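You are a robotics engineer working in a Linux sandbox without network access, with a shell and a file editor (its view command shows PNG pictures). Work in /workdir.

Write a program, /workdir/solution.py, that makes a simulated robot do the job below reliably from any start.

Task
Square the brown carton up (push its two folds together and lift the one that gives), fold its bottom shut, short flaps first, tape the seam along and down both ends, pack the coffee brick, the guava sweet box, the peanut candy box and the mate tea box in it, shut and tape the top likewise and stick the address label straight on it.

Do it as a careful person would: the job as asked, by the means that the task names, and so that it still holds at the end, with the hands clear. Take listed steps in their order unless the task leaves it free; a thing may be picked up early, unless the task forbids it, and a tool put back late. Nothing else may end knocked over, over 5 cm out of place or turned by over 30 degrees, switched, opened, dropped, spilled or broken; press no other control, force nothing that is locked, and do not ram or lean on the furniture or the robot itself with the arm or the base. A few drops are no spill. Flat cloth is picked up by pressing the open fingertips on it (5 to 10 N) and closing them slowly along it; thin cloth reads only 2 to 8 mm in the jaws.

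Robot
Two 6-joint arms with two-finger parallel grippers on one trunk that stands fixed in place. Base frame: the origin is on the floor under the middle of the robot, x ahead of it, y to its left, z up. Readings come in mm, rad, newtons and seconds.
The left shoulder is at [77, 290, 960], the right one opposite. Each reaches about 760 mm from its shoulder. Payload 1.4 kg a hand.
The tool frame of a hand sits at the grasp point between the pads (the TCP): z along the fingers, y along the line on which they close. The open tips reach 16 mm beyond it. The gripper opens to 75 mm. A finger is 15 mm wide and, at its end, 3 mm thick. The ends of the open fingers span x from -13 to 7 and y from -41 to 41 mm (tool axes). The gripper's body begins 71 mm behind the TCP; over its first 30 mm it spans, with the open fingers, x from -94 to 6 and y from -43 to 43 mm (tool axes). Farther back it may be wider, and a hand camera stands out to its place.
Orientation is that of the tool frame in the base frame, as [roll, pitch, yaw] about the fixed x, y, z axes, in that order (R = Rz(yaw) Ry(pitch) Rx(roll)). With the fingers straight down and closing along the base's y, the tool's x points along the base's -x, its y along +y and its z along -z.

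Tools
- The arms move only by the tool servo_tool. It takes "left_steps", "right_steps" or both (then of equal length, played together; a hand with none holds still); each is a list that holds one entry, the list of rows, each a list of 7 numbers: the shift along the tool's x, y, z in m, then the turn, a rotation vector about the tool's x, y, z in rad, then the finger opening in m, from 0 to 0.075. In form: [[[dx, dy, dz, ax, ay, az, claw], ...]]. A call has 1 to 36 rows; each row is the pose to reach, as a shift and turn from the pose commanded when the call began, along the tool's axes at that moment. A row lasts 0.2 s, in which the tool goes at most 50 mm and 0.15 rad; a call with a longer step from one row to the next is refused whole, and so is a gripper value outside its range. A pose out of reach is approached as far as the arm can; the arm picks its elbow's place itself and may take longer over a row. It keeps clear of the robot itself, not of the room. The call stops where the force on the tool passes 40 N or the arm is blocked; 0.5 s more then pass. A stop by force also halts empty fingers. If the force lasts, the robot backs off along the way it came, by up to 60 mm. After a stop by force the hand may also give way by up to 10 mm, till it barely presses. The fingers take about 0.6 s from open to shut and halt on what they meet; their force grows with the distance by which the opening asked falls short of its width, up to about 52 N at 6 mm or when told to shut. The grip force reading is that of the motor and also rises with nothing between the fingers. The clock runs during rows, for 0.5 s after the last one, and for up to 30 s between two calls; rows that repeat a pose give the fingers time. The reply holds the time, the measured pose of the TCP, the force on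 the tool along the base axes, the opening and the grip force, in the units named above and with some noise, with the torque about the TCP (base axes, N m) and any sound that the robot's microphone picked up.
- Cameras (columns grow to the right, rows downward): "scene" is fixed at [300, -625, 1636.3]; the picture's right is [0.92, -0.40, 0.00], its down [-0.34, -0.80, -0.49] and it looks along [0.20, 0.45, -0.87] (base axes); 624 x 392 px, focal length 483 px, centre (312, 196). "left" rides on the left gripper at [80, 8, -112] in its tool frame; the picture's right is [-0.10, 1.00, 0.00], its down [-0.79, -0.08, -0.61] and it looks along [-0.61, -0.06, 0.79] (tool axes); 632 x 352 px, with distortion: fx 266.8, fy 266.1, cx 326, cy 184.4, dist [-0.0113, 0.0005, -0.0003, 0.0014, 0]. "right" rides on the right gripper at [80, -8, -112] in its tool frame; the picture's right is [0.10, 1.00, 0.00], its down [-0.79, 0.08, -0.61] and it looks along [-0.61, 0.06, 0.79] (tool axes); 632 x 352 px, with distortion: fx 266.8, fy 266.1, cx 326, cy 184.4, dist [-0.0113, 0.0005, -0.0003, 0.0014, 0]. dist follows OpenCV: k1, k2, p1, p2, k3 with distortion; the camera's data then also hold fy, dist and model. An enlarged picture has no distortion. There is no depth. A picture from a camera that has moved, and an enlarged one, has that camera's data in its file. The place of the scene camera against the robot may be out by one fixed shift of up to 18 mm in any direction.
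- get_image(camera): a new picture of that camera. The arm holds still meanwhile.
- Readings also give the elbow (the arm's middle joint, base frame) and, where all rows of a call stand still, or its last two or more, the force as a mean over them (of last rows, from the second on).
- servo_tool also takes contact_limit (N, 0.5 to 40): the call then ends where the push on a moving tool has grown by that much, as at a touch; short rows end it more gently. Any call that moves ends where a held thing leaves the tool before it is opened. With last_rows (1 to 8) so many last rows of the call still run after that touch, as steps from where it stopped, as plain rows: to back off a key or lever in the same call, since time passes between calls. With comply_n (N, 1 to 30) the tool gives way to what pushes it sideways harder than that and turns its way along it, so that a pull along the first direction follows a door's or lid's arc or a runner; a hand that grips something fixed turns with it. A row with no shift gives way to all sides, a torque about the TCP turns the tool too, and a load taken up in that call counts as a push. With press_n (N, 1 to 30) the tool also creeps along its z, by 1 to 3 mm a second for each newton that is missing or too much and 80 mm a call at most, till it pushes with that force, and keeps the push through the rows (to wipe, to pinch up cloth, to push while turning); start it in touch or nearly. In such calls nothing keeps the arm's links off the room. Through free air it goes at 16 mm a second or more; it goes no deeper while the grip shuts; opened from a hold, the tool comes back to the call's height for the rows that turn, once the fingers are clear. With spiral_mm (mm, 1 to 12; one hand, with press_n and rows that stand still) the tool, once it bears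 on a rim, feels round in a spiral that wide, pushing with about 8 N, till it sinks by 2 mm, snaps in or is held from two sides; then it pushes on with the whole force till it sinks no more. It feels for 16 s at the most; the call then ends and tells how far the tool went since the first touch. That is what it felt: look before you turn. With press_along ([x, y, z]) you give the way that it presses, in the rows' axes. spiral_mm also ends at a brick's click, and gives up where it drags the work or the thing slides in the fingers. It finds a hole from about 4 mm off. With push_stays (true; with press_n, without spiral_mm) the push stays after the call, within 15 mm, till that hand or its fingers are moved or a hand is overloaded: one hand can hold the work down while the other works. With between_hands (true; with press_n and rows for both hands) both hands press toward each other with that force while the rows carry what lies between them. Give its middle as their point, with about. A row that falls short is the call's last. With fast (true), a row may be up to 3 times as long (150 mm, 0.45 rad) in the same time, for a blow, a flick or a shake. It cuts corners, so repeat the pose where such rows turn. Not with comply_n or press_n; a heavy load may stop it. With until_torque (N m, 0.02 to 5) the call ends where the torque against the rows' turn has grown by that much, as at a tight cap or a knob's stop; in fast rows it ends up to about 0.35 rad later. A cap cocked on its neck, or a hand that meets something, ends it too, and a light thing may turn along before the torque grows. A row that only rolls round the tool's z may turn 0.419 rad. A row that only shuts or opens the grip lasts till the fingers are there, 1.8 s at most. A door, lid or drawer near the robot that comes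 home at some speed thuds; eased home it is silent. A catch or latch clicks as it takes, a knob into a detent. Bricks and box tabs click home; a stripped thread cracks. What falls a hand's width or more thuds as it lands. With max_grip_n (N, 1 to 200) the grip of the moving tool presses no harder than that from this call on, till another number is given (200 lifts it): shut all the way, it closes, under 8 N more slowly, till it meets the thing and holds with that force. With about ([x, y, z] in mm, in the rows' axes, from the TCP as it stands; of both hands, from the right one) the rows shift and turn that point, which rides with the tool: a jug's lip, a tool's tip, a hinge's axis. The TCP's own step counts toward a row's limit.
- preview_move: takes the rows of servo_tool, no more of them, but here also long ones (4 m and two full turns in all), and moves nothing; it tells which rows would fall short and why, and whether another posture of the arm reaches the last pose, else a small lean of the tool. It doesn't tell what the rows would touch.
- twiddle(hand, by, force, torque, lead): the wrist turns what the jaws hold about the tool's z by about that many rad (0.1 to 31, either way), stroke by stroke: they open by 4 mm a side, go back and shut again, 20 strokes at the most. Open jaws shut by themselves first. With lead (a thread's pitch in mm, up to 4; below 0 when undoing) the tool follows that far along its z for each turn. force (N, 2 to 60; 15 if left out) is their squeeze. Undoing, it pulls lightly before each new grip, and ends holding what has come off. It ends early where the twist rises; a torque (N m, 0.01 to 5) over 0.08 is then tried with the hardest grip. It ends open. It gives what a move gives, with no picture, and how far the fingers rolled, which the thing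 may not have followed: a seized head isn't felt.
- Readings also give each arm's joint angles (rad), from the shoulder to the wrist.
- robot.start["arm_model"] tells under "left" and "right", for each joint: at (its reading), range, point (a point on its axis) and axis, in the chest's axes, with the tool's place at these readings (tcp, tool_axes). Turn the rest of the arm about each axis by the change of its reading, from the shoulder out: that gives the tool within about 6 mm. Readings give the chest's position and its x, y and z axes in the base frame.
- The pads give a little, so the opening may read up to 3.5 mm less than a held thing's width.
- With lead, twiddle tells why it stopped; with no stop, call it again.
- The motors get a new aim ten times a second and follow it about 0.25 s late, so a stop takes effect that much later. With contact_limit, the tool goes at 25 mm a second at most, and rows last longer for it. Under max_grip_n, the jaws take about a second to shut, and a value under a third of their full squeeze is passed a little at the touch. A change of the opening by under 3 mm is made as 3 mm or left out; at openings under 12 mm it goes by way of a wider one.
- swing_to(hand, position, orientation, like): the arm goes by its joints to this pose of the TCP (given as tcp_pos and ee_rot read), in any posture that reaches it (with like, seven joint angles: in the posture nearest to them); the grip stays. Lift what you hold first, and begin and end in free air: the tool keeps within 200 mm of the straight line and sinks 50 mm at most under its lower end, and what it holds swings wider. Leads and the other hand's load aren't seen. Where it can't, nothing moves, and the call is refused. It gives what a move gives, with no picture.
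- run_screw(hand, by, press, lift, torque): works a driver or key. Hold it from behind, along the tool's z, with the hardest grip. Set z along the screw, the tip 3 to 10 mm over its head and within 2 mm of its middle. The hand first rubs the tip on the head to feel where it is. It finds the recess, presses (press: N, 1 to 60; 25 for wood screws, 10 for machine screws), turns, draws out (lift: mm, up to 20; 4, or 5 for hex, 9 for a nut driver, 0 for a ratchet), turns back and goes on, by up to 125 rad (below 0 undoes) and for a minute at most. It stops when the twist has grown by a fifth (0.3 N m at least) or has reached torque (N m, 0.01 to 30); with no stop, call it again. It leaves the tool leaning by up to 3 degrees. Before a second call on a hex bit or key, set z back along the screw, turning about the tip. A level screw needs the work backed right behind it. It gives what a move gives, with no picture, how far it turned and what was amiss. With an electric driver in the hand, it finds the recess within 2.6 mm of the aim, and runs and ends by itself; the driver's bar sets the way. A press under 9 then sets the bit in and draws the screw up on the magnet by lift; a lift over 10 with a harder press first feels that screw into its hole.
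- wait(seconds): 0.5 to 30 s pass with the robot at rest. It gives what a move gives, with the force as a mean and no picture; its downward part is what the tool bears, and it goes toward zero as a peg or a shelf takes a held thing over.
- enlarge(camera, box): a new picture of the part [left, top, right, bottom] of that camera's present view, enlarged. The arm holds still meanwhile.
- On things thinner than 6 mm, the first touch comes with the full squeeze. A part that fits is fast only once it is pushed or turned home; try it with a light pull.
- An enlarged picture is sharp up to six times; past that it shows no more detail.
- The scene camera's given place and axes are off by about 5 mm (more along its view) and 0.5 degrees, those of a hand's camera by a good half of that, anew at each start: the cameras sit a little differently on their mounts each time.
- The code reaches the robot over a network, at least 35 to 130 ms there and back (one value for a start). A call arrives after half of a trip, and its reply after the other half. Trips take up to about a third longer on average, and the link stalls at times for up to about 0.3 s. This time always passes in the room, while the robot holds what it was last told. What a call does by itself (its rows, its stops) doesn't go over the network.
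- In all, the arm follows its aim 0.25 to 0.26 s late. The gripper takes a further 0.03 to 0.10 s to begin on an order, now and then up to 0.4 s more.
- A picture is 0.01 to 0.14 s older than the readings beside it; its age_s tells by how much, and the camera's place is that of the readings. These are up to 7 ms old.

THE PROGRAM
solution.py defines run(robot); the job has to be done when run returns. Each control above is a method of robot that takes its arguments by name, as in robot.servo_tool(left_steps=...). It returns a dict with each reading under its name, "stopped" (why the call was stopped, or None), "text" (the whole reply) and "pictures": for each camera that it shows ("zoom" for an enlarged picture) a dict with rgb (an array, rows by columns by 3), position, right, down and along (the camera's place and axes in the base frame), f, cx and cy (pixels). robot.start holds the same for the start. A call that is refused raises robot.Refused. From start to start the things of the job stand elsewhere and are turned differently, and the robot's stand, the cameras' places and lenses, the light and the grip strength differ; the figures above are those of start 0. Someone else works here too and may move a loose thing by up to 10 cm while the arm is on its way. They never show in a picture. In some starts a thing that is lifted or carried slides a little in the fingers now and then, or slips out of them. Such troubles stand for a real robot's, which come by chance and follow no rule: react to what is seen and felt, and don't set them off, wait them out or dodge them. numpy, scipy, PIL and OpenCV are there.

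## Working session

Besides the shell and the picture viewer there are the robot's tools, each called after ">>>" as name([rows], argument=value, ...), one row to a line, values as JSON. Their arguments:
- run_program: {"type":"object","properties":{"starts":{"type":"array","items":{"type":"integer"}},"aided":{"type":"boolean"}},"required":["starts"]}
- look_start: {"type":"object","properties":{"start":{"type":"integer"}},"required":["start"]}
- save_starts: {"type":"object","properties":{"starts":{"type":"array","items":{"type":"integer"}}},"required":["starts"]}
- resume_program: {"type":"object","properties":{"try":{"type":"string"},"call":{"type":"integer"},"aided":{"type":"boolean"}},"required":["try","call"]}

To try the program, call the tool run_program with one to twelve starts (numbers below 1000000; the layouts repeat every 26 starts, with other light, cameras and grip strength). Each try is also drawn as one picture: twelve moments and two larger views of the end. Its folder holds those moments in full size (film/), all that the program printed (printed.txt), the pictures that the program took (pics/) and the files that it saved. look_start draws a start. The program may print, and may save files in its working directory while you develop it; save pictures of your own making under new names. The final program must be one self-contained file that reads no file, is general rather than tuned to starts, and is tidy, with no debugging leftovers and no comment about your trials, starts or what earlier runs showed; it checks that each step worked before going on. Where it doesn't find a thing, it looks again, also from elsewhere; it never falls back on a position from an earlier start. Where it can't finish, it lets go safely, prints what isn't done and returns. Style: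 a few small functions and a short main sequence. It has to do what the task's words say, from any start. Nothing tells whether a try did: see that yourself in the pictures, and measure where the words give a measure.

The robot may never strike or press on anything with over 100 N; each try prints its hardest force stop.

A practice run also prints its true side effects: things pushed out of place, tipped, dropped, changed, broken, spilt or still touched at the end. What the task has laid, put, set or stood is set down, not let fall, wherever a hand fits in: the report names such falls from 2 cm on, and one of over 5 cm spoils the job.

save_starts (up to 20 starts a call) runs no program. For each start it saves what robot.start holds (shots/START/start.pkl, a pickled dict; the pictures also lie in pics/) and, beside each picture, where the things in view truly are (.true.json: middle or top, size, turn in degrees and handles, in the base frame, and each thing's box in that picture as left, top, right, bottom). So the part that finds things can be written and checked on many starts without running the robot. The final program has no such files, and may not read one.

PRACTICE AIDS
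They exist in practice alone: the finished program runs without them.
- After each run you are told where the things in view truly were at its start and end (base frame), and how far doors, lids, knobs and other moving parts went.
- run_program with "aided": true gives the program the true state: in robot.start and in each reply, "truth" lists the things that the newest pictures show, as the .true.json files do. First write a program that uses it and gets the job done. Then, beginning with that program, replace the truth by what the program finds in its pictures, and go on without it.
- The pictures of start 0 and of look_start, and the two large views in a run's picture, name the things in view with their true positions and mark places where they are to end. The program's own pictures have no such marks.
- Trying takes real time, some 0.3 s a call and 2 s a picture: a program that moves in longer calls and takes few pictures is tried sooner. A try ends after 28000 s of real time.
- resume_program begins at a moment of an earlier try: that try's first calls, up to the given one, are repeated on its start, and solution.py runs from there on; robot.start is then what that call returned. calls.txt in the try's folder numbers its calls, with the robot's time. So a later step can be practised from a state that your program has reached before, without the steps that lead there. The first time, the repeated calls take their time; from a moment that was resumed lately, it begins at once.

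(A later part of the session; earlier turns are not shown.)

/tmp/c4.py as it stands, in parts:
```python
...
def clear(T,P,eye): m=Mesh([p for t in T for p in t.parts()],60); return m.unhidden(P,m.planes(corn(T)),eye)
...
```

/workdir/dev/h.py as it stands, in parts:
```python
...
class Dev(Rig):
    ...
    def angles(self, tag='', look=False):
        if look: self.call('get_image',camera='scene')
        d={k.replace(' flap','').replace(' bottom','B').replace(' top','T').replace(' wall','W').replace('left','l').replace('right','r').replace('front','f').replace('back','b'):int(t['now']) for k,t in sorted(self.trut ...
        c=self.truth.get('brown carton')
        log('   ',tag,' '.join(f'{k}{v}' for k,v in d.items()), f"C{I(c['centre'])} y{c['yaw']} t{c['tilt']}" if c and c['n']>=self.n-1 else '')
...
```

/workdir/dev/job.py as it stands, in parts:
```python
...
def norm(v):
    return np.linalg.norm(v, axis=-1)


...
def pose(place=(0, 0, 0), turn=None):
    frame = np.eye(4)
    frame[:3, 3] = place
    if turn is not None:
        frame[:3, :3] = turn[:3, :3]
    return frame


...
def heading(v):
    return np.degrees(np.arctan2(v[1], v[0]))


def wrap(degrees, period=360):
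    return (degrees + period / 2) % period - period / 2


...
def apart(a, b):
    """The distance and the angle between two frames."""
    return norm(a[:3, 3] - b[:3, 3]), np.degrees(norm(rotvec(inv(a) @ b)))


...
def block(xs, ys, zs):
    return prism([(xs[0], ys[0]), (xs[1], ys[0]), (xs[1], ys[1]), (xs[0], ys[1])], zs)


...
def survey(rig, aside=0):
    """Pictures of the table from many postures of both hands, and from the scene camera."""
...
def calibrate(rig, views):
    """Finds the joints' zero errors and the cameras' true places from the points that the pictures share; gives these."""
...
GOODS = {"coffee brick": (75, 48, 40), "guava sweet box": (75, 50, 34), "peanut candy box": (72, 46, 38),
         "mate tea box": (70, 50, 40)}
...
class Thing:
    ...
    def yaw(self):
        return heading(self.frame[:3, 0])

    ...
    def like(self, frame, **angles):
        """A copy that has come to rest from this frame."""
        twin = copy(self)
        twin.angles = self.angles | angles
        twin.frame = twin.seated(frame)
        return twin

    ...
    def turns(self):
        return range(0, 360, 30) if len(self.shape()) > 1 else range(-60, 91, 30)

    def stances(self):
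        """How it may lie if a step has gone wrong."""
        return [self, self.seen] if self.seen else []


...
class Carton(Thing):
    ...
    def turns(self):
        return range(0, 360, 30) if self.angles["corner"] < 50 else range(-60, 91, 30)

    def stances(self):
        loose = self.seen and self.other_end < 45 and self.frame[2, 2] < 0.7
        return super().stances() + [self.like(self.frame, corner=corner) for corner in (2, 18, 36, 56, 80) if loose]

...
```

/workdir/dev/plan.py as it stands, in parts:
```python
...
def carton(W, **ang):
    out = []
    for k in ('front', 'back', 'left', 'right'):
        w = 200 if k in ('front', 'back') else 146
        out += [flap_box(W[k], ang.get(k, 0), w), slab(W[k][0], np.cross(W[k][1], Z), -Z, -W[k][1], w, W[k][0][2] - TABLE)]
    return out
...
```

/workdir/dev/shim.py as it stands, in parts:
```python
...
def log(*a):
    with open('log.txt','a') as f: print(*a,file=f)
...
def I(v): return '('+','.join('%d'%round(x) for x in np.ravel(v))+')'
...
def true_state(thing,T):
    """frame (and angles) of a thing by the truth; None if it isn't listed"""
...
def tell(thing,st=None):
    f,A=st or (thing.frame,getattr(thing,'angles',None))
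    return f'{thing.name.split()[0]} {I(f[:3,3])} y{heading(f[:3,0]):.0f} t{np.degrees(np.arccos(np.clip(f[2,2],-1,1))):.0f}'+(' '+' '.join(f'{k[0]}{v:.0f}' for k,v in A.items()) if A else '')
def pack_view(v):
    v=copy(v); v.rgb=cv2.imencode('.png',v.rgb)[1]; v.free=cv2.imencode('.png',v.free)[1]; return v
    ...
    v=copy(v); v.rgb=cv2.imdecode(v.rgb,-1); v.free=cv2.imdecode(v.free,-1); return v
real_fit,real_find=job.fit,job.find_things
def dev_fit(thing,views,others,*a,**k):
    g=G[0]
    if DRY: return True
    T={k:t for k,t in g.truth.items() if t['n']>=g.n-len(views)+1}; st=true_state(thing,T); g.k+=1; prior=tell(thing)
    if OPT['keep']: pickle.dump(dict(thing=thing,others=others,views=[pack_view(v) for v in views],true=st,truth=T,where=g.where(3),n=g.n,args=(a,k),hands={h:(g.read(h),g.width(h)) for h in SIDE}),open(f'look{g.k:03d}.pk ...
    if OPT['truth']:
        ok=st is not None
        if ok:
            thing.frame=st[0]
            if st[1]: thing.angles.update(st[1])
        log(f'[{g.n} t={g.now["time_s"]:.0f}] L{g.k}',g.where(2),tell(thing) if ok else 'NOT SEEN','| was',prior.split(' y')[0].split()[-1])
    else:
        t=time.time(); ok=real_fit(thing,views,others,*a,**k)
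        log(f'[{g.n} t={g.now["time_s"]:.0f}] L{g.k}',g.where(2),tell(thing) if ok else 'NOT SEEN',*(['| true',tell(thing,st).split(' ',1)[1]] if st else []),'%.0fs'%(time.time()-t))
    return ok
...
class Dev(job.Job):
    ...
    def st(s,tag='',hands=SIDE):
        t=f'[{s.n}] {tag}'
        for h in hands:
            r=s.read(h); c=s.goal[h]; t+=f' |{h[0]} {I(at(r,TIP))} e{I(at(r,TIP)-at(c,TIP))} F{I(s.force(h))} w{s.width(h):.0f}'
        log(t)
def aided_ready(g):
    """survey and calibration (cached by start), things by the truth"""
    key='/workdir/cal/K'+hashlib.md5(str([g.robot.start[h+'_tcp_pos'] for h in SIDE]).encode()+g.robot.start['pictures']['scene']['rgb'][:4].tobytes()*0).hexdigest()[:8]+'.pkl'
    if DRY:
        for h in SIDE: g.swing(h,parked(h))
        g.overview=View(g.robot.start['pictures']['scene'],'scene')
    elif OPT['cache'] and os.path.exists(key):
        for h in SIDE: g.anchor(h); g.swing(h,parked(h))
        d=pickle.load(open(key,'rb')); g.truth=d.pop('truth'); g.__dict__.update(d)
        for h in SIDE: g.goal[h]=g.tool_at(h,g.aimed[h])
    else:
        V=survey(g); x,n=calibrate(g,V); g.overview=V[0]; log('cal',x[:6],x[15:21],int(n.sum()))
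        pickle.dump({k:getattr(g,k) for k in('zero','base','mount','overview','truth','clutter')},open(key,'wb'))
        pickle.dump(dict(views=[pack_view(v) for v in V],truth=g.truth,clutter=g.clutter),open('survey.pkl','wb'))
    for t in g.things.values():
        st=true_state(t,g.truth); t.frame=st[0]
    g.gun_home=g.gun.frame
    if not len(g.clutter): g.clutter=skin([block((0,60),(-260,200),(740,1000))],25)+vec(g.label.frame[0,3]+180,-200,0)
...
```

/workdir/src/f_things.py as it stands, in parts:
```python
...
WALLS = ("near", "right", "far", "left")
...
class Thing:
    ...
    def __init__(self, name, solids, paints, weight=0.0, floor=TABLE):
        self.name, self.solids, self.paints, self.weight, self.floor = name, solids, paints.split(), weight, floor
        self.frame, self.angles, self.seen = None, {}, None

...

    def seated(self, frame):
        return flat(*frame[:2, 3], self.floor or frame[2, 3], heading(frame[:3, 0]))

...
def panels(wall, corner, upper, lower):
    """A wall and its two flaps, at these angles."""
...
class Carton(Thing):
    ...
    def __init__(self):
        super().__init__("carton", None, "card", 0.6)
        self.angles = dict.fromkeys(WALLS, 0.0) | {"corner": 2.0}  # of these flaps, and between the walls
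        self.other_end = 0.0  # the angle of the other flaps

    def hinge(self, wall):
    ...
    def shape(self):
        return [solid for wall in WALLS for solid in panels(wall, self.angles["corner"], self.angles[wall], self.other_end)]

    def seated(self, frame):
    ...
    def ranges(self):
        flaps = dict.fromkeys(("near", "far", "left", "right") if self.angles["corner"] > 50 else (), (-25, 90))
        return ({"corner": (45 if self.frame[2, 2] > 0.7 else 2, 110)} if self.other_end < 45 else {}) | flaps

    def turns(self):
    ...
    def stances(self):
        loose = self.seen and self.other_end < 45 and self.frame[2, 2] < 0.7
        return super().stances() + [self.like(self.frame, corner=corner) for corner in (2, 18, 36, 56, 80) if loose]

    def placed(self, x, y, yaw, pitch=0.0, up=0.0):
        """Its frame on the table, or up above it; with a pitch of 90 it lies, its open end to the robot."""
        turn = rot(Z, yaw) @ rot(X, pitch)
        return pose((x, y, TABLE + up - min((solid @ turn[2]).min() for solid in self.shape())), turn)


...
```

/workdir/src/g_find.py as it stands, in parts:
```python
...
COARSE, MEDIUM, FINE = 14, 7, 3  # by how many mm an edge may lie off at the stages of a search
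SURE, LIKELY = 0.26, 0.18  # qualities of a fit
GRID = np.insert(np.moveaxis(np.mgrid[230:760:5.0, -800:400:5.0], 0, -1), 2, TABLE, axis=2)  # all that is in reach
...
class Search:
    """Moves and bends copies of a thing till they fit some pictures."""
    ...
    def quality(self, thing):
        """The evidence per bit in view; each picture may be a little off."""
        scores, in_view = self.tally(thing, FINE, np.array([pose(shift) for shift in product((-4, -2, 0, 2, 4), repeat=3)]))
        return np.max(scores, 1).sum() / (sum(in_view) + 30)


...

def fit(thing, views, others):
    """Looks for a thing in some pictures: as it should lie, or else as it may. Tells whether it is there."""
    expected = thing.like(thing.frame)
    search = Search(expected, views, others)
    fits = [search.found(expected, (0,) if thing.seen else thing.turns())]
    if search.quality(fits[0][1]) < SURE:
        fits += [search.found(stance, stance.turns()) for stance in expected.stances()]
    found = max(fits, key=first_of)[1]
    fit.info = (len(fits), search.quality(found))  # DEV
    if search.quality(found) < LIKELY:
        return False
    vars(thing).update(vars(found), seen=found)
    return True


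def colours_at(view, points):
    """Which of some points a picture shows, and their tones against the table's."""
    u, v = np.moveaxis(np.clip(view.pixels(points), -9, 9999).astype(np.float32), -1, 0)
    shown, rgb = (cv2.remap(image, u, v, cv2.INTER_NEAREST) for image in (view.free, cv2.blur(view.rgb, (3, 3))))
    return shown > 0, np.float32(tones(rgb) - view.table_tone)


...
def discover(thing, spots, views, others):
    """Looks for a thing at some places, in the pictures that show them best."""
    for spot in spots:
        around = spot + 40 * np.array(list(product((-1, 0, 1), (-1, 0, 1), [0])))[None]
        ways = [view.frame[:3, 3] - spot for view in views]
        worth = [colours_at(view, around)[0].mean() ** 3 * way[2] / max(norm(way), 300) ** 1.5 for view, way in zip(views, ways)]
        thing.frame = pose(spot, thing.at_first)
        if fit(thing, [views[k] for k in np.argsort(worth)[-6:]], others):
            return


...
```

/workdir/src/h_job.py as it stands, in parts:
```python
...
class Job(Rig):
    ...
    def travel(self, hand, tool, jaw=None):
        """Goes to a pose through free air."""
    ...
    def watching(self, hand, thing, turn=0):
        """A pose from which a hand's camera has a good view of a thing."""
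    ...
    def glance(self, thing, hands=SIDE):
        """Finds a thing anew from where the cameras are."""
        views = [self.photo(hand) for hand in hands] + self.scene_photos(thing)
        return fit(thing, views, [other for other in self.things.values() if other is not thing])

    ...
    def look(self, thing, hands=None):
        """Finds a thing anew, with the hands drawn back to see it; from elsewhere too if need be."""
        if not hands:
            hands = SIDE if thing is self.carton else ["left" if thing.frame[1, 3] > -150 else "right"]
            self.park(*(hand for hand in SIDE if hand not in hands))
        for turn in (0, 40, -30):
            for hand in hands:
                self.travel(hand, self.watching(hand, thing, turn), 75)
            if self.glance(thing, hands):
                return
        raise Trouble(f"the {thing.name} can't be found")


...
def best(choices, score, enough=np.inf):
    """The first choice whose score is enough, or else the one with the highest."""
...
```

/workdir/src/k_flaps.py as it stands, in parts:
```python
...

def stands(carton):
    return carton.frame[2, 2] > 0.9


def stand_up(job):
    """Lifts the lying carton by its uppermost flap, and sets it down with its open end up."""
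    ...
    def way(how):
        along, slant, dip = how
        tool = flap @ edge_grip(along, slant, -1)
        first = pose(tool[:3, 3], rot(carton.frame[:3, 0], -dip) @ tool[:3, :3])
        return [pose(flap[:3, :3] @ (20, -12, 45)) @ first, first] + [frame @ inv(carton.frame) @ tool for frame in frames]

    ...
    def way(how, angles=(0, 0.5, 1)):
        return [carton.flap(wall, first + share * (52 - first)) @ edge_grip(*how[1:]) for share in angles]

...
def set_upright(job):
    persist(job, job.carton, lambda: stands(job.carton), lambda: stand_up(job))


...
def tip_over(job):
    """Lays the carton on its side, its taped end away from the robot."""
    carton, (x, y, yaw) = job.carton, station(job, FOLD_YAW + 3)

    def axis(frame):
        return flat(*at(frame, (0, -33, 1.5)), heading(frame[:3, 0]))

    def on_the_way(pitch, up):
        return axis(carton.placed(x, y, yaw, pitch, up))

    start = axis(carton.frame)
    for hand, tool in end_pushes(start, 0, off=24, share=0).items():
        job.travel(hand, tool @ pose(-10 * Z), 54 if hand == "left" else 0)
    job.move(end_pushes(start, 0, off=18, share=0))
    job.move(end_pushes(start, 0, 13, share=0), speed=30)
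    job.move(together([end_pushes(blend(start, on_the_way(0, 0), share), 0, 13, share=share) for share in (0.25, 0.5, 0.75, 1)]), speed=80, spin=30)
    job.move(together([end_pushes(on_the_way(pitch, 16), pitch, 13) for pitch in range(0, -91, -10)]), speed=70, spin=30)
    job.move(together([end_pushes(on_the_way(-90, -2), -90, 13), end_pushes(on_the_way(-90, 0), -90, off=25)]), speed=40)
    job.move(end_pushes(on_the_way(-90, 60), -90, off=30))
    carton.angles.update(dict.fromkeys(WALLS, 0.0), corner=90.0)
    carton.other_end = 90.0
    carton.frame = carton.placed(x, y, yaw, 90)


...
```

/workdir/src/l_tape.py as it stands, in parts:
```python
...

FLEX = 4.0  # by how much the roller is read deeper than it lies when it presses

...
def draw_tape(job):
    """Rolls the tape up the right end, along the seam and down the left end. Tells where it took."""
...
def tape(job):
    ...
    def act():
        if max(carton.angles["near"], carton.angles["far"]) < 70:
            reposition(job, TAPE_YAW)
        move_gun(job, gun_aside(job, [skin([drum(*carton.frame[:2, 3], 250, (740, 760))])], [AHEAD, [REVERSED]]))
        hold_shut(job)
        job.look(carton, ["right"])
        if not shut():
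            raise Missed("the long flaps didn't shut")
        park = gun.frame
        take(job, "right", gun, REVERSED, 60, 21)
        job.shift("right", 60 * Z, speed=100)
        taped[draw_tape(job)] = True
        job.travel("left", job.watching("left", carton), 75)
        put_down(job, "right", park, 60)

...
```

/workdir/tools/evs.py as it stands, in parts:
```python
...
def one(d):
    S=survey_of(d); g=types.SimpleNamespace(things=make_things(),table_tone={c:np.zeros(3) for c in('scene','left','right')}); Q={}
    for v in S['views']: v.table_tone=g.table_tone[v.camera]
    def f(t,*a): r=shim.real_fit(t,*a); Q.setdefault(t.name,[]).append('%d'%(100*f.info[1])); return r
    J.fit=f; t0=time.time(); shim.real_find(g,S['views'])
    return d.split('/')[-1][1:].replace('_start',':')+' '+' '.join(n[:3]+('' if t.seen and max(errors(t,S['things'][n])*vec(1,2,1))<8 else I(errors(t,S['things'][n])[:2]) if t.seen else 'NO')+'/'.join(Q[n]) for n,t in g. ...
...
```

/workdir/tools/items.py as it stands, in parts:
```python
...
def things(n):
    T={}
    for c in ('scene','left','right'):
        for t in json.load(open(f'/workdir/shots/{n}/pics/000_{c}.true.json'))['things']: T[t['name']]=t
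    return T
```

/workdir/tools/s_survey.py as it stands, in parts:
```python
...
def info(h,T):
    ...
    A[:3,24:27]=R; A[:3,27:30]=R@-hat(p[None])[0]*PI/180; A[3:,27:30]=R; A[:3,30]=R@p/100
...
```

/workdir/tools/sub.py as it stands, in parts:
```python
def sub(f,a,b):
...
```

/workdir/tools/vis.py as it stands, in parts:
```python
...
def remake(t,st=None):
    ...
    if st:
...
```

```bash
cd /workdir && cat src/m_pack.py src/n_label.py; cat tools/ev.py tools/evs.py tools/one.py tools/vis.py
```

```text
# ---------------------------------------------------------------- packing

PITCH = 12  # of the hand in the carton, which lifts its camera over the flap
SLOTS = ((1, 40, 12), (-1, 40, 12), (1, -24, -4), (-1, -24, -4))  # the end, the way across, and the hand's lean


def box_grip(good, end, pitch):
    """Fingers on a box's long sides, the camera over one end."""
    return flat(0, 0, GOODS[good.name][2], 90 - 90 * end) @ tip_at((-14, 0, -16), aim(180, -pitch))


def grip_for(job, hand, good, frames, obstacles, least, leans=(0, 6, ASKEW)):
    """The most upright grip with which a hand has room at a box in these frames; None if there is none."""
    pitches = (12, 4, 20, -4) if hand == "right" else (0, 12, -12, 24, -24, -36)
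    for lean, pitch, end in product(leans, pitches, (1, -1)):
        tools = (job.leant(hand, pose(up * Z) @ frame @ box_grip(good, end, pitch), 4, most)
                 for up, most in ((0, lean), (45, 20)) for frame in frames)
        if all(job.ease(hand, [tool], obstacles, 65) > least for tool in tools):
            return end, pitch


def take_box(job, hand, good, how):
    width = GOODS[good.name][1]
    take(job, hand, good, box_grip(good, *how), 72, width - 1, squeeze=12)
    job.go(hand, job.leant(hand, pose(50 * Z) @ job.goal[hand], 3), speed=100)


def free_places(job, good):
    """Places for a box on the tray's floor or on the table, those nearest to the right shoulder first."""
    tray = job.things["tray"]
    others, outline = job.obstacles(*SIDE, good, tray), good.shape()[0][0] + 0.0
    spots = sorted(product(range(300, 481, 20), range(-120, 141, 20)), key=lambda spot: norm(spot - shoulder("right")[:2]))
    for (x, y), yaw in product(spots, (135, 90, 0)):
        corners = np.abs(at(inv(tray.frame) @ flat(x, y, TABLE, yaw), outline))[:, :2] - (100, 85)
        on_tray, beside = corners.max() < -8, corners.min(0).max() > 14 and x > nearest_corner(job, "tray")[0] + 5
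        place = flat(x, y, TABLE + 4 * on_tray, yaw)
        if (on_tray or beside) and gap(skin(good.parts(place)), others) > 18:
            yield place


def bring_near(job, good, least):
    """The left hand sets a box where the right one can take it. Tells whether there was such a place."""
    obstacles = job.obstacles(*SIDE, good, job.things["tray"])
    if not grip_for(job, "left", good, [good.frame], obstacles, least):
        return False
    for lean, place in product((2, 6), free_places(job, good)):
        if grip_for(job, "right", good, [place], obstacles, 3, [lean]):
            for turned in (place, place @ flat(0, 0, 0, 180)):
                if how := grip_for(job, "left", good, [good.frame, turned], obstacles, least):
                    job.park("right")
                    take_box(job, "left", good, how)
                    put_down(job, "left", turned, GOODS[good.name][1] + 16, above=45)
                    job.look(good)
                    return True
    return False


def put_in(job, good, how, slot):
    end, across, lean = slot
    carton, (_, width, height) = job.carton, GOODS[good.name]
    job.park("left")
    take_box(job, "right", good, how)
    spot = vec(44 * end, across, -47)
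    tool = carton.frame @ pose(spot, rot(X, lean)) @ box_grip(good, end, PITCH)
    tool = pose((TABLE + 9 - min(part[..., 2].min() for part in good.parts(tool @ job.held["right"][1]))) * Z) @ tool
    inward = -carton.frame[:3, :3] @ (spot * (0.5, 0.5, 0))
    way = [job.raised("right", pose(inward) @ tool, 195), pose(90 * Z + inward / 2) @ tool, pose(45 * Z) @ tool]
    job.travel("right", way[0])
    job.go("right", way[1:], speed=100)
    job.settle("right")
    job.go("right", tool, contact_limit=10)
    if job.read("right")[2, 3] > tool[2, 3] + 12:
        raise Missed(f"the {good.name} came down on something", good)
    job.let_go("right")
    job.grip("right", width + 9)
    job.go("right", way[::-1], speed=100)
    good.frame = carton.frame @ pose(spot)


def inside(carton, good):
    return all(np.abs(at(inv(carton.frame), good.middle())) < (85, 62, 35))


def pack(job):
    """Packs the goods in the order asked; one that no hand can get at waits till the others have made room."""
    goods, carton = [job.things[name] for name in GOODS], job.carton
    for _ in range(16):
        waiting = [good for good in goods if not inside(carton, good)]
        if not waiting:
            for name in GOODS:
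                del job.things[name]
            return
        reposition(job, FOLD_YAW)
        for least, good in product((3, 1, 0), waiting):
            try:
                if how := grip_for(job, "right", good, [good.frame], job.obstacles(*SIDE, good, job.things["tray"]), least):
                    put_in(job, good, how, SLOTS[len(goods) - len(waiting)])
                    if not job.glance(good, ["right"]):
                        job.look(good)
                    job.look(carton, ["right"])
                elif not bring_near(job, good, least):
                    continue
            except Missed as miss:
                recover(job, miss)
            break
    raise Trouble("not all of the goods are in the carton")
# ---------------------------------------------------------------- the label

LABEL_GRIP = tip_at((-33, 0, 0), aim(0, 68, 90))


def label_place(carton):
    """On the near long flap, lengthwise."""
    return carton.frame @ flat(0, -34, 54, 0)


def dab(job, place, x):
    tool = tip_at(at(place, (x, 0, 0)), aim(10))
    job.go("right", [pose(max(0, 15 - job.read("right")[2, 3] + tool[2, 3]) * Z) @ job.read("right"), pose(12 * Z) @ tool], speed=70)
    job.go("right", loaded("right", tool, -7 * Z), speed=30)


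def stick_label(job):
    label, place = job.label, label_place(job.carton)
    along = label.frame[:3, 0]
    take(job, "left", label, LABEL_GRIP, 36, 0, way_in=-45 * (label.frame @ LABEL_GRIP)[:3, 2])
    job.shift("left", 30 * Z - 60 * along, speed=40)
    tool = job.carrying("left", pose(5 * Z) @ place)
    job.travel("left", pose(60 * Z) @ tool)
    job.go("left", pose(25 * Z) @ tool, speed=50)
    job.settle("left")
    job.go("left", tool, speed=40)
    job.travel("right", tip_at(at(place, (32, 0, 60)), aim(10)), 30)
    dab(job, place, 32)
    job.let_go("left")
    job.grip("left", 16)
    job.go("left", pose(5 * Z - 30 * place[:3, 0]) @ tool, speed=30)
    job.go("left", pose(30 * Z - 70 * place[:3, 0]) @ tool)
    job.park("left")
    for x in (10, -15, -38):
        dab(job, place, x)
    job.shift("right", 70 * Z)
    label.frame = place


def label_carton(job):
    persist(job, job.label, lambda: near_to(job.label.frame, label_place(job.carton), 25, 10), lambda: stick_label(job))
"""ev.py RUNGLOB [name filter] : fit all saved looks, report errors"""
from vis import *
from multiprocessing import Pool
import job as J
def one(n):
    L=case(n); t=L['prior']
    if not L['real'] or not re.search(sys.argv[2] if len(sys.argv)>2 else '',t.name+' '+L['where']): return
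    if os.environ.get('OFF'): rs=np.random.RandomState(hash(n)%1000); t.frame=pose(rot(Z,rs.rand()*360)@X*float(os.environ['OFF']))@t.turned(rs.uniform(-15,15)).frame
    t0=time.time(); ok=shim_fit(t,L['views'],L['others'])
    return n,t.name[:4]+':'+re.sub(r':\d+','',L['where']).split('>')[-1][:7],ok,*errors(t,L['real']),*J.fit.info,*(t.frame-L['real'].frame)[:2,3],time.time()-t0
import shim; shim_fit=shim.real_fit
if __name__=='__main__':
    N=[f'{int(f.split("/")[-2][:3])}:{f.split("/")[-2].split("start")[1]}:{int(f[-7:-4])}' for f in sorted(glob.glob(f'/workdir/runs/{sys.argv[1]}/look*.pkl'))]
    R=[r for r in Pool(2).map(one,N,1) if r]; pickle.dump(R,open('/tmp/ev.pkl','wb')); G={}; R=[list(r) for r in R]; S={}
    for r in R: S.setdefault(r[0].split(':')[1],[]).append(r[-3:-1])
    S={k:np.median(v,0) for k,v in S.items()}; print(*[k+I(v) for k,v in S.items()])
    for r in R: r[3]=norm(r[-3:-1]-S[r[0].split(':')[1]])
    for r in R: G.setdefault(re.sub('coff|guav|pean|mate','good',r[1]),[]).append(r[3:])
    for k,a in sorted(G.items()): a=np.array(a); print(k,len(a),'med',np.median(a,0)[:3],'p90',np.percentile(a,90,axis=0)[:3],'q %.2f/%.2f'%(a[:,4].min(),np.median(a[:,4])),'%.1fs'%a[:,-1].mean())
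    print(' | '.join(f'{r[0]} {r[1]} {I(r[3:6])} q{r[7]:.2f}'+' NO'*(not r[2]) for r in R if r[3]>7 or r[4]>5 or r[5]>12 or not r[2])[:2500])
"""evs.py [glob]: find_things on all saved surveys"""
from vis import *
from multiprocessing import Pool
import job as J,shim,types
J.fit=shim.real_fit
def one(d):
    S=survey_of(d); g=types.SimpleNamespace(things=make_things(),table_tone={c:np.zeros(3) for c in('scene','left','right')}); Q={}
    for v in S['views']: v.table_tone=g.table_tone[v.camera]
    def f(t,*a): r=shim.real_fit(t,*a); Q.setdefault(t.name,[]).append('%d'%(100*f.info[1])); return r
    J.fit=f; t0=time.time(); shim.real_find(g,S['views'])
    return d.split('/')[-1][1:].replace('_start',':')+' '+' '.join(n[:3]+('' if t.seen and max(errors(t,S['things'][n])*vec(1,2,1))<8 else I(errors(t,S['things'][n])[:2]) if t.seen else 'NO')+'/'.join(Q[n]) for n,t in g.things.items())+' %.0fs'%(time.time()-t0)
if __name__=='__main__':
    for r in Pool(2).imap(one,[os.path.dirname(f) for f in sorted(glob.glob(f'/workdir/runs/{(sys.argv+["*"])[1]}/survey.pkl'))]): print(r,flush=True)
"""one.py case... : overlays (green found, magenta true)"""
from vis import *
import shim,job as J
ims=[];lab=[]
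for n in sys.argv[1:]:
    n,_,w=n.partition('/'); L=case(n); t=L['prior']; p=tell(t); ok=shim.real_fit(t,L['views'],L['others']); print(n,ok,tell(t),'| true',L['real'] and tell(L['real']),'| was',p,'q%.2f'%J.fit.info[1])
    for i,v in enumerate(L['views']):
        if not w or str(i) in w: ims.append(overlay(v,[t]+([L['real']] if L['real'] and not os.environ.get('NT') else []),crop=15)); lab.append(n)
show(ims,3,lab)
"""dataset helpers for the vision work"""
import sys,glob,warnings; sys.path.insert(0,'/workdir/tools')
from see import *
from copy import deepcopy
def remake(t,st=None):
    n=make_things()[t.name]; n.frame=t.frame
    if t.name=='carton': n.angles=dict(t.angles); n.other_end=t.other_end
    if st:
        n.frame=st[0]
        if st[1]: n.angles.update(st[1])
    return n
def survey_of(d):
    s=d.split('_')[-1]; f=d+'/survey.pkl'
    if not os.path.exists(f): f=sorted(glob.glob(f'/workdir/runs/*_{s}/survey.pkl'))[-1]
    S=pickle.load(open(f,'rb')); S['views']=[unpack_view(v) for v in S['views']]; S['things']=T=make_things()
    for t in T.values(): st=true_state(t,S['truth']); t.frame=st and st[0]
    return S
def overlay(v,things,cols=((0,255,0),(255,0,255),(0,200,255)),crop=None,size=420):
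    im=v.rgb.copy(); im[v.free==0]//=2; U=[]
    for t in things:
        m=Mesh(t.shape(),4 if t.name!='carton' else 7); C=np.vstack([np.vstack(p) for p in t.parts()]); P=m.rim@C; U.append(v.pixels(P[m.unhidden(P,m.planes(C),v.frame[:3,3])]))
    h,w=im.shape[:2]; lo,hi=np.zeros(2),vec(w,h)
    if crop is not None:
        u=np.vstack(U); u=u[((u>=0)&(u<(w,h))).all(1)]
        if len(u)>5: c=(u.min(0)+u.max(0))/2; r=max(np.ptp(u,axis=0)/(1.3,1))/2+crop; lo,hi=c-r*vec(1.3,1),c+r*vec(1.3,1)
    k=size/(hi-lo)[0]; im=cv2.warpAffine(im,np.array([[k,0,-k*lo[0]],[0,k,-k*lo[1]]]),(size,int((hi-lo)[1]*k)),flags=cv2.INTER_LINEAR)
    for i,u in enumerate(U):
        for p in (u-lo)*k:
            if np.abs(p).max()<3000: cv2.circle(im,tuple(np.round(p).astype(int).tolist()),0,cols[i%len(cols)],-1)
    return im
def show(ims,cols,labels=None): mont(ims,'/workdir/view/m.png',cols,1,labels or ['']*len(ims))
TAB=np.array([(x,y,740.) for x in range(345,690,15) for y in range(-700,250,15)])
def refs(d):
    f='/workdir/cal/ref'+d.split('start')[-1]+'.pkl'
    if not os.path.exists(f):
        def samp(v):
            u=np.round(v.pixels(TAB)).astype(int); h,w=v.free.shape; u=u[(u>=0).all(1)&(u[:,0]<w)&(u[:,1]<h)]; u=u[v.free[u[:,1],u[:,0]]>0]; return tones(v.rgb[u[:,1],u[:,0]])
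        V=survey_of(d)['views']; pickle.dump({c:np.median(np.vstack([samp(v) for v in V if v.camera==c]),0) for c in ('scene','left','right')},open(f,'wb'))
    return pickle.load(open(f,'rb'))
def case(name):
    r,s,k=name.split(':'); d=f'/workdir/runs/{int(r):03d}_start{s}'; L=load(d,k)
    for v in L['views']:
        if not hasattr(v,'table_tone'): v.table_tone=refs(d)[v.camera]
    L['prior']=remake(L['thing']); L['prior'].seen=remake(getattr(L['thing'],'seen',None) or L['thing']); L['real']=L['true'] and remake(L['thing'],L['true']); L['others']=[remake(o) for o in L['others']]; return L
def errors(t,r):
    per=180 if t.name in GOODS or t.name in('tray','label') else 90 if t.name=='feeder' else 360
    return norm((t.frame-r.frame)[:2,3]),abs(wrap(t.yaw()-r.yaw(),per)),max([abs(t.angles[k]-r.angles[k]) for k in t.angles] or [0])
```

```bash
cd /workdir && cat tools/sub.py tools/build.py && python3 - <<'E'
import sys; sys.path.insert(0,'tools')
from sub import sub
sub('src/f_things.py','''        flaps = dict.fromkeys(("near", "far", "left", "right") if self.angles["corner"] > 50 else (), (-25, 90))
        return ({"corner": (45 if self.frame[2, 2] > 0.7 else 2, 110)} if self.other_end < 45 else {}) | flaps
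''','''        flaps = dict.fromkeys(("near", "far", "left", "right") if self.stands() else (), (-25, 90))
        return ({"corner": (45 if self.stands() else 2, 110)} if self.other_end < 45 else {}) | flaps
''')
sub('src/f_things.py','''        loose = self.seen and self.other_end < 45 and self.frame[2, 2] < 0.7
''','''        loose = self.seen and self.other_end < 45 and not self.stands()
''')
sub('src/f_things.py','''    def seated(self, frame):
        return self.placed(''','''    def stands(self):
        return self.frame[2, 2] > 0.7

    def seated(self, frame):
        return self.placed(''')
sub('src/k_flaps.py','''def stands(carton):
    return carton.frame[2, 2] > 0.9


''','')
sub('src/k_flaps.py','lambda: stands(job.carton)','job.carton.stands')
E
python3 tools/build.py && cd tools && time python3 ev.py '08[56]*'
```

```text
def sub(f,a,b):
    f='/workdir/'+f; s=open(f).read(); assert s.count(a)==1,(f,a[:60],s.count(a)); open(f,'w').write(s.replace(a,b))
"""src/*.py -> dev/job.py (and, with 'final', solution.py)"""
import glob,sys
s='\n\n\n'.join(open(f).read().strip('\n') for f in sorted(glob.glob('/workdir/src/*.py')))+'\n'
open('/workdir/dev/job.py','w').write(s)
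if 'final' in sys.argv: open('/workdir/solution.py','w').write(s)
10(0,2) 3(-1,3) 5(-2,0) 6(-1,-2) 16(-2,-6) 18(-1,1)
cart:drag 24 med [1.6 0.2 0. ] p90 [2.3 0.8 0. ] q 0.40/0.44 0.9s
cart:fold_fl 47 med [1.4 0.3 2.8] p90 [2.3 0.9 4.1] q 0.32/0.39 3.7s
cart:pack 18 med [1.2 0.3 1.9] p90 [2.  0.6 2. ] q 0.28/0.33 2.2s
cart:reposit 6 med [1.4 0.2 2. ] p90 [1.9 0.8 2.1] q 0.37/0.39 4.0s
cart:set_upr 12 med [1.2 0.3 1.2] p90 [1.9 0.7 2. ] q 0.35/0.38 3.9s
cart:square_ 36 med [1.4 0.3 0. ] p90 [2.5 0.6 1.2] q 0.33/0.46 2.7s
cart:tape 31 med [1.4 0.3 4. ] p90 [ 2.6  0.9 12.3] q 0.31/0.37 2.6s
cart:turn_ov 5 med [1.1 0.2 2.6] p90 [2.2 0.5 4.6] q 0.38/0.40 0.8s
good:bring_n 4 med [1.7 0.3 0. ] p90 [3.4 0.7 0. ] q 0.34/0.39 0.3s
good:pack 18 med [1.4 0.7 0. ] p90 [3.1 2.  0. ] q 0.23/0.36 0.3s
good:recover 3 med [0.4 1.1 0. ] p90 [33.5  1.1  0. ] q 0.14/0.41 0.4s
good:take 25 med [1.8 0.  0. ] p90 [3.5 1.1 0. ] q 0.14/0.38 0.3s
labe:label_c 4 med [0.7 0.8 0. ] p90 [1. 1. 0.] q 0.47/0.52 0.3s
labe:take 4 med [3.1 0.9 0. ] p90 [5.  1.5 0. ] q 0.45/0.46 0.3s
tape:move_gu 22 med [3.1 0.6 0. ] p90 [4.9 1.2 0. ] q 0.38/0.39 0.6s
tape:recover 1 med [1.1 0.7 0. ] p90 [1.1 0.7 0. ] q 0.40/0.40 0.5s
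tape:take 37 med [4.1 1.  0. ] p90 [8.5 1.4 0. ] q 0.29/0.41 0.5s
85:3:7 cart:square_ (11,0,11) q0.34 | 85:3:9 cart:square_ (11,0,12) q0.33 | 85:5:29 pean:recover (42,1,0) q0.14 NO | 85:5:31 mate:pack (9,10,0) q0.28 | 85:5:36 tape:take (8,1,0) q0.36 | 85:5:41 cart:tape (2,0,18) q0.35 | 85:6:13 tape:take (9,2,0) q0.34 | 85:6:18 cart:tape (3,1,12) q0.34 | 85:6:20 cart:tape (1,1,30) q0.33 | 86:16:34 pean:take (10,0,0) q0.38 | 86:3:13 tape:take (9,1,0) q0.38 | 86:3:20 tape:take (8,1,0) q0.46 | 86:3:22 cart:tape (1,0,37) q0.39 | 86:6:12 tape:take (11,1,0) q0.33 | 86:6:19 coff:take (3,0,0) q0.14 NO | 86:6:39 tape:take (9,0,0) q0.38
real	4m33.243s
user	8m46.325s
sys	0m9.176s
```

```bash
cd /workdir/tools && python3 one.py 85:3:7 85:6:20 86:3:22
```

```text
85:3:7 True carton (461,-115,769) y-102 t90 n0 r-0 f0 l0 c20 | true carton (453,-111,802) y-102 t102 n1 r-0 f0 l0 c31 | was carton (462,-166,818) y-91 t90 n0 r-0 f0 l0 c85 q0.34
85:6:20 True carton (469,-196,866) y-21 t0 n90 r90 f60 l86 c89 | true carton (470,-193,866) y-22 t0 n90 r90 f90 l90 c89 | was carton (472,-223,866) y-35 t0 n90 r90 f90 l90 c89 q0.33
86:3:22 True carton (522,-54,866) y-76 t0 n88 r90 f90 l90 c87 | true carton (523,-58,866) y-76 t0 n53 r89 f53 l89 c87 | was carton (448,-220,866) y-61 t0 n90 r90 f90 l90 c87 q0.39
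```

View /workdir/view/m.png

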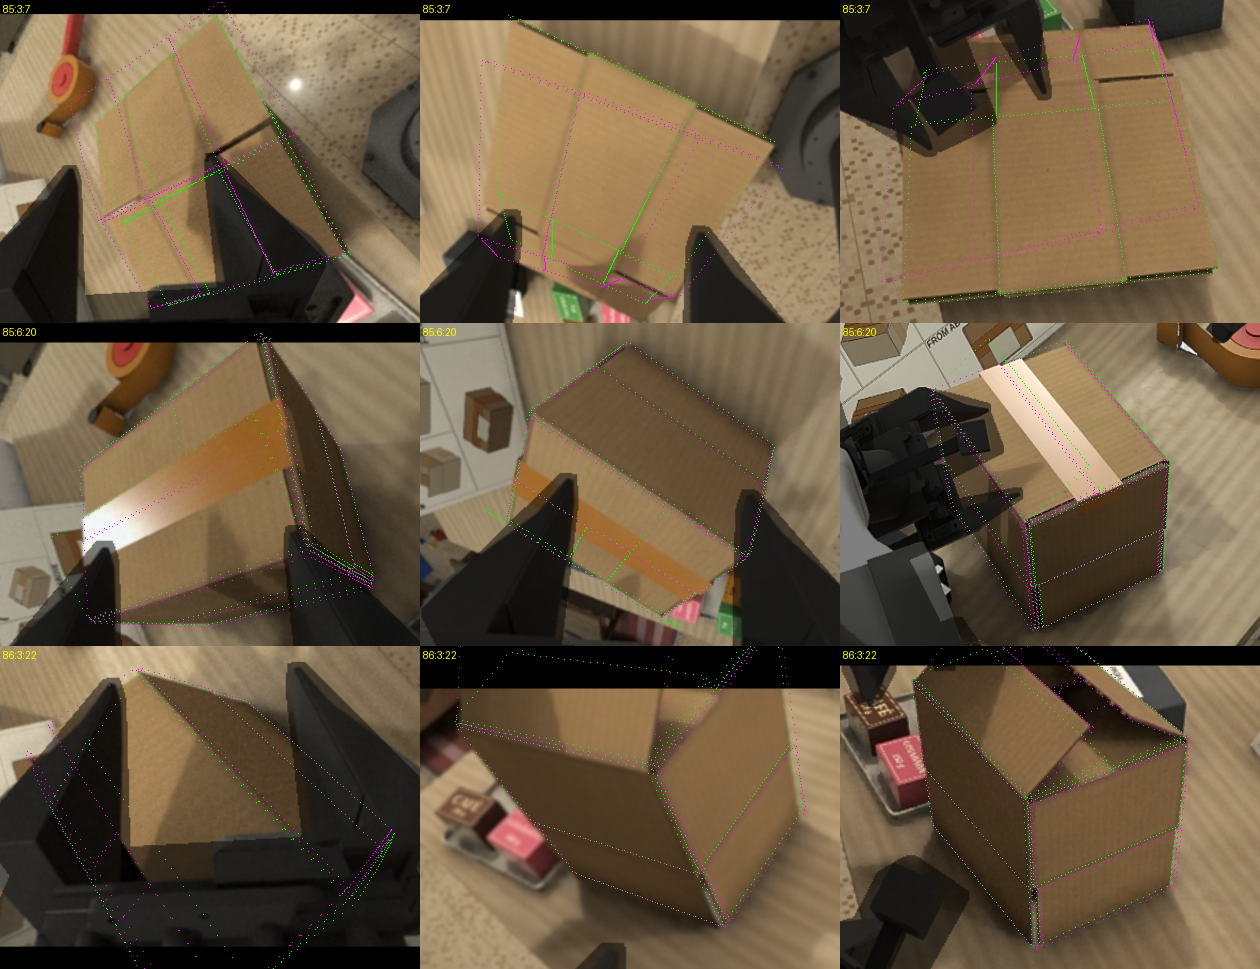

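```bash
cd /workdir && python3 - <<'E'
import sys; sys.path.insert(0,'tools')
from sub import sub
sub('src/f_things.py','''        self.other_end = 0.0  # the angle of the other flaps
''','''        self.other_end = 0.0  # the angle of the other flaps
''')
sub('src/f_things.py','''super().__init__("carton", None, "card", 0.6)''','''super().__init__("carton", [], "card", 0.6)''')
sub('src/f_things.py','''        return [solid for wall in WALLS for solid in panels(wall, self.angles["corner"], self.angles[wall], self.other_end)]
''','''        return sum((panels(wall, self.angles["corner"], self.angles[wall], self.other_end) for wall in WALLS), []) + self.solids
''')
sub('src/l_tape.py','''        taped[draw_tape(job)] = True
''','''        taped[draw_tape(job)] = True
        carton.solids = [STRIP]
''')
sub('src/l_tape.py','''FLEX = 4.0''','''STRIP = block((-103, 103), (-24, 24), (54, 54.6))
FLEX = 4.0''')
sub('src/k_flaps.py','''    carton.other_end = 90.0
''','''    carton.other_end, carton.solids = 90.0, []
''')
sub('tools/vis.py','''    L['prior']=remake(L['thing']); L''','''    L['prior']=remake(L['thing'])
    if L['thing'].name=='carton': L['prior'].solids=L['thing'].solids or ([STRIP] if L['thing'].solids is None and 'tape' in L['where'] and len(L['views'])==3 and L['thing'].angles['far']>85 else [])
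    L''')
E
python3 tools/build.py && cd tools && python3 ev.py '08[56]*' 'carton.*tape' && python3 one.py 85:5:41 85:6:18 86:6:16
```

```text
5(-3,-1) 6(-1,-3) 10(-1,1) 16(-3,-8) 18(0,2) 3(-1,3)
cart:tape 31 med [1.  0.3 1.9] p90 [2.2 0.8 5.1] q 0.31/0.39 2.8s
85:5:41 cart:tape (1,0,18) q0.35 | 85:6:18 cart:tape (3,1,12) q0.34 | 86:3:22 cart:tape (0,0,37) q0.36
85:5:41 True carton (423,-249,794) y-47 t0 n90 r90 f72 l90 c90 | true carton (426,-247,792) y-47 t0 n90 r90 f90 l90 c90 | was carton (426,-248,792) y-47 t0 n90 r90 f90 l90 c90 q0.35
85:6:18 True carton (447,-210,866) y-34 t0 n90 r90 f78 l90 c91 | true carton (450,-208,866) y-35 t0 n90 r90 f90 l90 c89 | was carton (450,-208,866) y-35 t0 n90 r90 f90 l90 c89 q0.34
86:6:16 True carton (427,-198,866) y-47 t0 n90 r90 f90 l90 c90 | true carton (427,-194,866) y-46 t0 n90 r90 f90 l90 c90 | was carton (424,-212,866) y-48 t0 n90 r90 f90 l90 c90 q0.36
```

View /workdir/view/m.png

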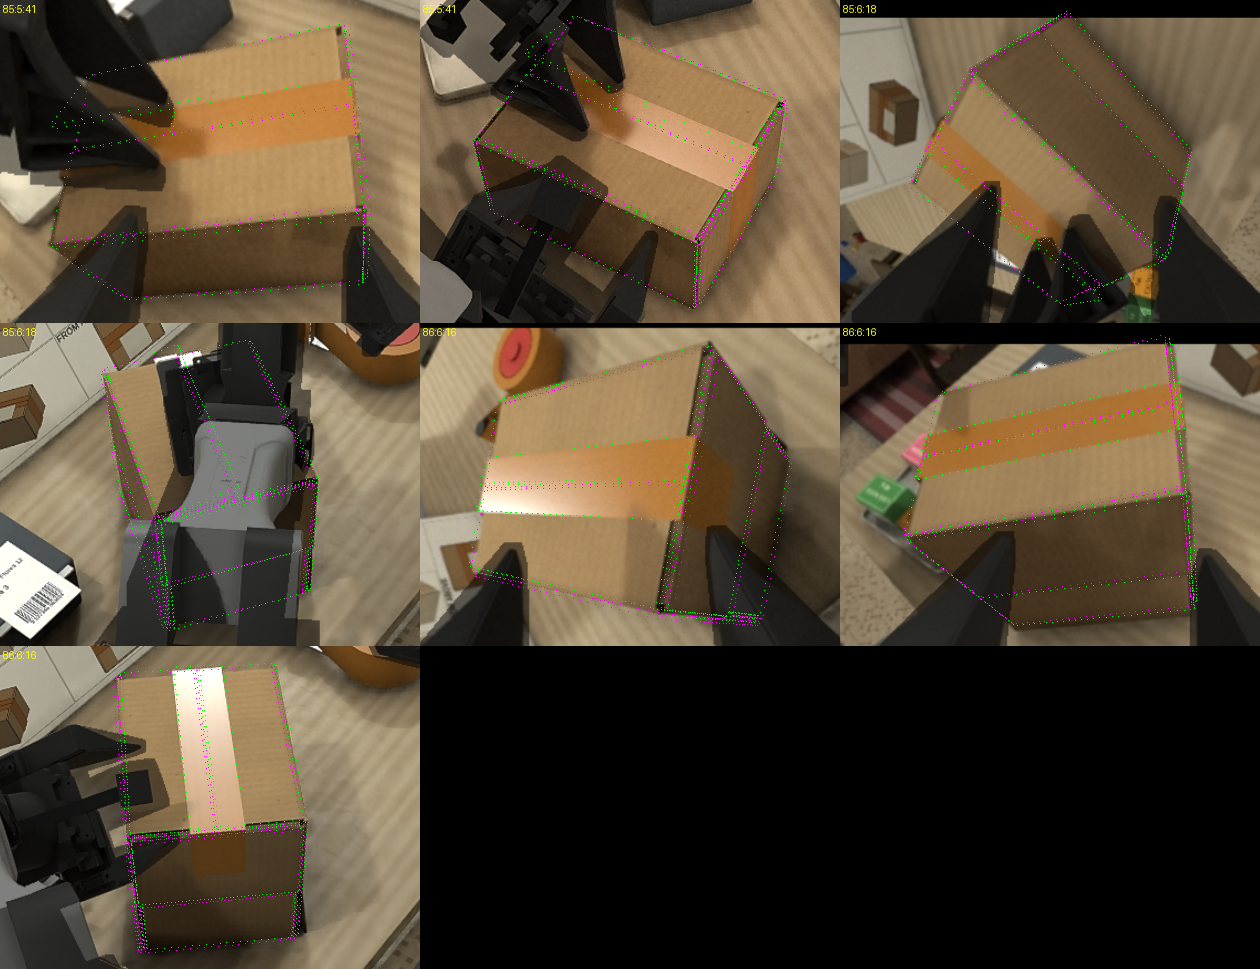

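```bash
cd /workdir && python3 - <<'E'
import sys; sys.path.insert(0,'tools')
from sub import sub
sub('src/g_find.py','''def fit(thing, views, others):
    """Looks for a thing in some pictures: as it should lie, or else as it may. Tells whether it is there."""
    expected = thing.like(thing.frame)
    search = Search(expected, views, others)
    fits = [search.found(expected, (0,) if thing.seen else thing.turns())]
    if search.quality(fits[0][1]) < SURE:
        fits += [search.found(stance, stance.turns()) for stance in expected.stances()]
    found = max(fits, key=first_of)[1]
    fit.info = (len(fits), search.quality(found))  # DEV
    if search.quality(found) < LIKELY:
        return False
    vars(thing).update(vars(found), seen=found)
    return True
''','''def best_fit(expected, views, others):
    """Looks for a thing in some pictures: as it should lie, or else as it may. Gives the quality and a fitted copy."""
    search = Search(expected, views, others)
    fits = [search.found(expected, (0,) if expected.seen else expected.turns())]
    if search.quality(fits[0][1]) < SURE:
        fits += [search.found(stance, stance.turns()) for stance in expected.stances()]
    found = max(fits, key=first_of)[1]
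    return search.quality(found), found


def adopt(thing, quality, found):
    if quality > LIKELY:
        vars(thing).update(vars(found), seen=found)
    return quality > LIKELY


def fit(thing, views, others):
    """Tells whether some pictures show a thing, and takes its place from them."""
    return adopt(thing, *best_fit(thing.like(thing.frame), views, others))
''')
sub('src/g_find.py','''    """Looks for a thing at some places, in the pictures that show them best."""
    for spot in spots:
        around = spot + 40 * np.array(list(product((-1, 0, 1), (-1, 0, 1), [0])))[None]
        ways = [view.frame[:3, 3] - spot for view in views]
        worth = [colours_at(view, around)[0].mean() ** 3 * way[2] / max(norm(way), 300) ** 1.5 for view, way in zip(views, ways)]
        thing.frame = pose(spot, thing.at_first)
        if fit(thing, [views[k] for k in np.argsort(worth)[-6:]], others):
            return
''','''    """Looks for a thing at some places, in the pictures that show them best."""
    def fit_at(spot):
        around = spot + 40 * np.array(list(product((-1, 0, 1), (-1, 0, 1), [0])))[None]
        ways = [view.frame[:3, 3] - spot for view in views]
        worth = [colours_at(view, around)[0].mean() ** 3 * way[2] / max(norm(way), 300) ** 1.5 for view, way in zip(views, ways)]
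        return best_fit(thing.like(pose(spot, thing.at_first)), [views[k] for k in np.argsort(worth)[-6:]], others)

    adopt(thing, *best(map(fit_at, spots), first_of, SURE))
''')
sub('src/g_find.py','SURE, LIKELY = 0.26, 0.18','SURE, LIKELY = 0.3, 0.18')
sub('src/h_job.py','''        for turn in (0, 40, -30):
            for hand in hands:
                self.travel(hand, self.watching(hand, thing, turn), 75)
            if self.glance(thing, hands):
                return
''','''        for turn in (0, 30, -30, 15, 0):
            expected = thing.frame
            for hand in hands:
                self.travel(hand, self.watching(hand, thing, turn), 75)
            if self.glance(thing, hands) and apart(expected, thing.frame)[0] < 60:
                return
''')
# dev tools
sub('dev/shim.py','''real_fit,real_find=job.fit,job.find_things
''','''real_fit,real_find,real_best=job.fit,job.find_things,job.best_fit; Q=[]
def dev_best(e,*a):
    r=real_best(e,*a); Q.append((e.name,r[0])); return r
job.best_fit=dev_best
def errors(t,st):
    per=180 if t.name in GOODS or t.name in('tray','label') else 90 if t.name=='feeder' else 360
    f,A=st; return (t.frame-f)[:3,3],wrap(t.yaw()-heading(f[:3,0]),per),{k:t.angles[k]-A[k] for k in A or {}}
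def off_text(t,st):
    if st is None: return ' (no truth)'
    d,y,A=errors(t,st); tilt=np.degrees(np.arccos(np.clip(st[0][:3,2]@t.frame[:3,2],-1,1)))
    return ' e'+I(d)+f' y{y:.0f}'*int(abs(y)>2.5)+f' TILT{tilt:.0f}'*int(tilt>6+abs(y))+''.join(f' {k[0]}{v:+.0f}' for k,v in A.items() if abs(v)>(3.5 if k=='corner' else 7))
def dev_find(g,V):
    Q.clear(); t=time.time(); ok=real_find(g,V)
    pickle.dump(dict(views=[pack_view(v) for v in V],truth=g.truth,points=g.points),open('survey.pkl','wb'))
    log('found',*[n[:3]+'/'.join('%d'%(100*q) for m,q in Q if m==n)+(off_text(t_,true_state(t_,g.truth)) if g.truth else I(t_.frame[:2,3])) if t_.seen else n+' NO' for n,t_ in g.things.items()],'%.0fs'%(time.time()-t))
    return ok
real_cal=job.calibrate
def dev_cal(g,V): g.points=real_cal(g,V); return g.points
job.find_things,job.calibrate=dev_find,dev_cal
''')
sub('dev/shim.py','''            if st[1]: thing.angles.update(st[1])
''','''            if st[1]: thing.angles.update(st[1])
            thing.seen=copy(thing)
''')
sub('dev/shim.py','''tell(thing) if ok else 'NOT SEEN',*(['| true',tell(thing,st).split(' ',1)[1]] if st else []),'%.0fs'%(time.time()-t))''',
'''(tell(thing)+(off_text(thing,st) if g.truth else '')) if ok else 'NOT SEEN '+(tell(thing,st) if st else thing.name),'q%d'%(100*Q[-1][1]))''')
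sub('dev/shim.py','''V=survey(g); x,n=calibrate(g,V); g.overview=V[0]; log('cal',x[:6],x[15:21],int(n.sum()))''','''V=survey(g); calibrate(g,V); g.overview=V[0]''')
sub('tools/ev.py','*J.fit.info','0,shim.Q[-1][1]')
sub('tools/one.py','J.fit.info[1]','shim.Q[-1][1]')
sub('tools/evs.py','''    def f(t,*a): r=shim.real_fit(t,*a); Q.setdefault(t.name,[]).append('%d'%(100*f.info[1])); return r
    J.fit=f; t0=time.time(); shim.real_find(g,S['views'])
''','''    shim.Q.clear(); t0=time.time(); shim.real_find(g,S['views'])
    for n,q in shim.Q: Q.setdefault(n,[]).append('%d'%(100*q))
''')
E
grep -n "angles" src/k_flaps.py | head -30; python3 tools/build.py && cd tools && python3 evs.py
```

```text
60:    first = carton.angles[wall]
62:    def way(how, angles=(0, 0.5, 1)):
63:        return [carton.flap(wall, first + share * (52 - first)) @ edge_grip(*how[1:]) for share in angles]
76:    carton.angles[wall] = rest_angle(52)
92:    first = min(carton.angles[hand] for hand in SIDE)
98:    carton.angles.update(left=rest_angle(most - 8), right=rest_angle(most - 8))
110:    first = carton.angles[wall]
115:    if min(carton.angles["left"], carton.angles["right"]) < 80:
122:    carton.angles.update({wall: 40, "left": 87, "right": 87})
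142:        angle = carton.angles["near"]
157:    carton, angles, empty = job.carton, job.carton.angles, job.carton.other_end < 45
159:        persist(job, carton, lambda: angles[wall] > 13, lambda: crease(job, wall))
161:    persist(job, carton, lambda: min(angles["left"], angles["right"]) > 52, lambda: fold_short_flaps(job, 142 if empty else 130))
163:    persist(job, carton, lambda: angles["far"] > 29, lambda: fold_long_flap(job, "far"))
165:    persist(job, carton, lambda: angles["near"] > 29, lambda: fold_long_flap(job, "near", place))
203:    carton.angles.update(dict.fromkeys(WALLS, 0.0), corner=90.0)
78:0 car46 tap38 lab55 fee40 mat41 pea29/25/28 gua35 cof33 tra39 24s
78:10 car46 tap30 lab54 fee41 mat39 pea2/20/27 gua33 cof35 tra42 24s
78:3 car43 tap31 lab53 fee38 mat35 pea31 gua34 cof28/31 tra40 22s
78:5 car46 tap27/0/12 lab55 fee41 mat40 pea30 gua41 cof31 tra44 29s
78:6 car46 tap26/-2/26 lab55 fee44 mat45 pea34 gua35 cof26/26/7 tra44 33s
78:7 car45 tap32 lab55 fee39 mat34 pea2/37 gua45 cof36 tra43 22s
78:9 car44 tap22/0/27 lab54 fee37 mat36 pea29/27/3 gua34 cof34 tra41 31s
86:16 car45 tap29/-2/32 lab56 fee38 mat38 pea(684,67)29/30 gua37 cof27/27/16 tra(283,20)32 32s
86:18 car44 tap32 lab55 fee41 mat44 pea31 gua42 cof25/25/16 tra42 24s
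```

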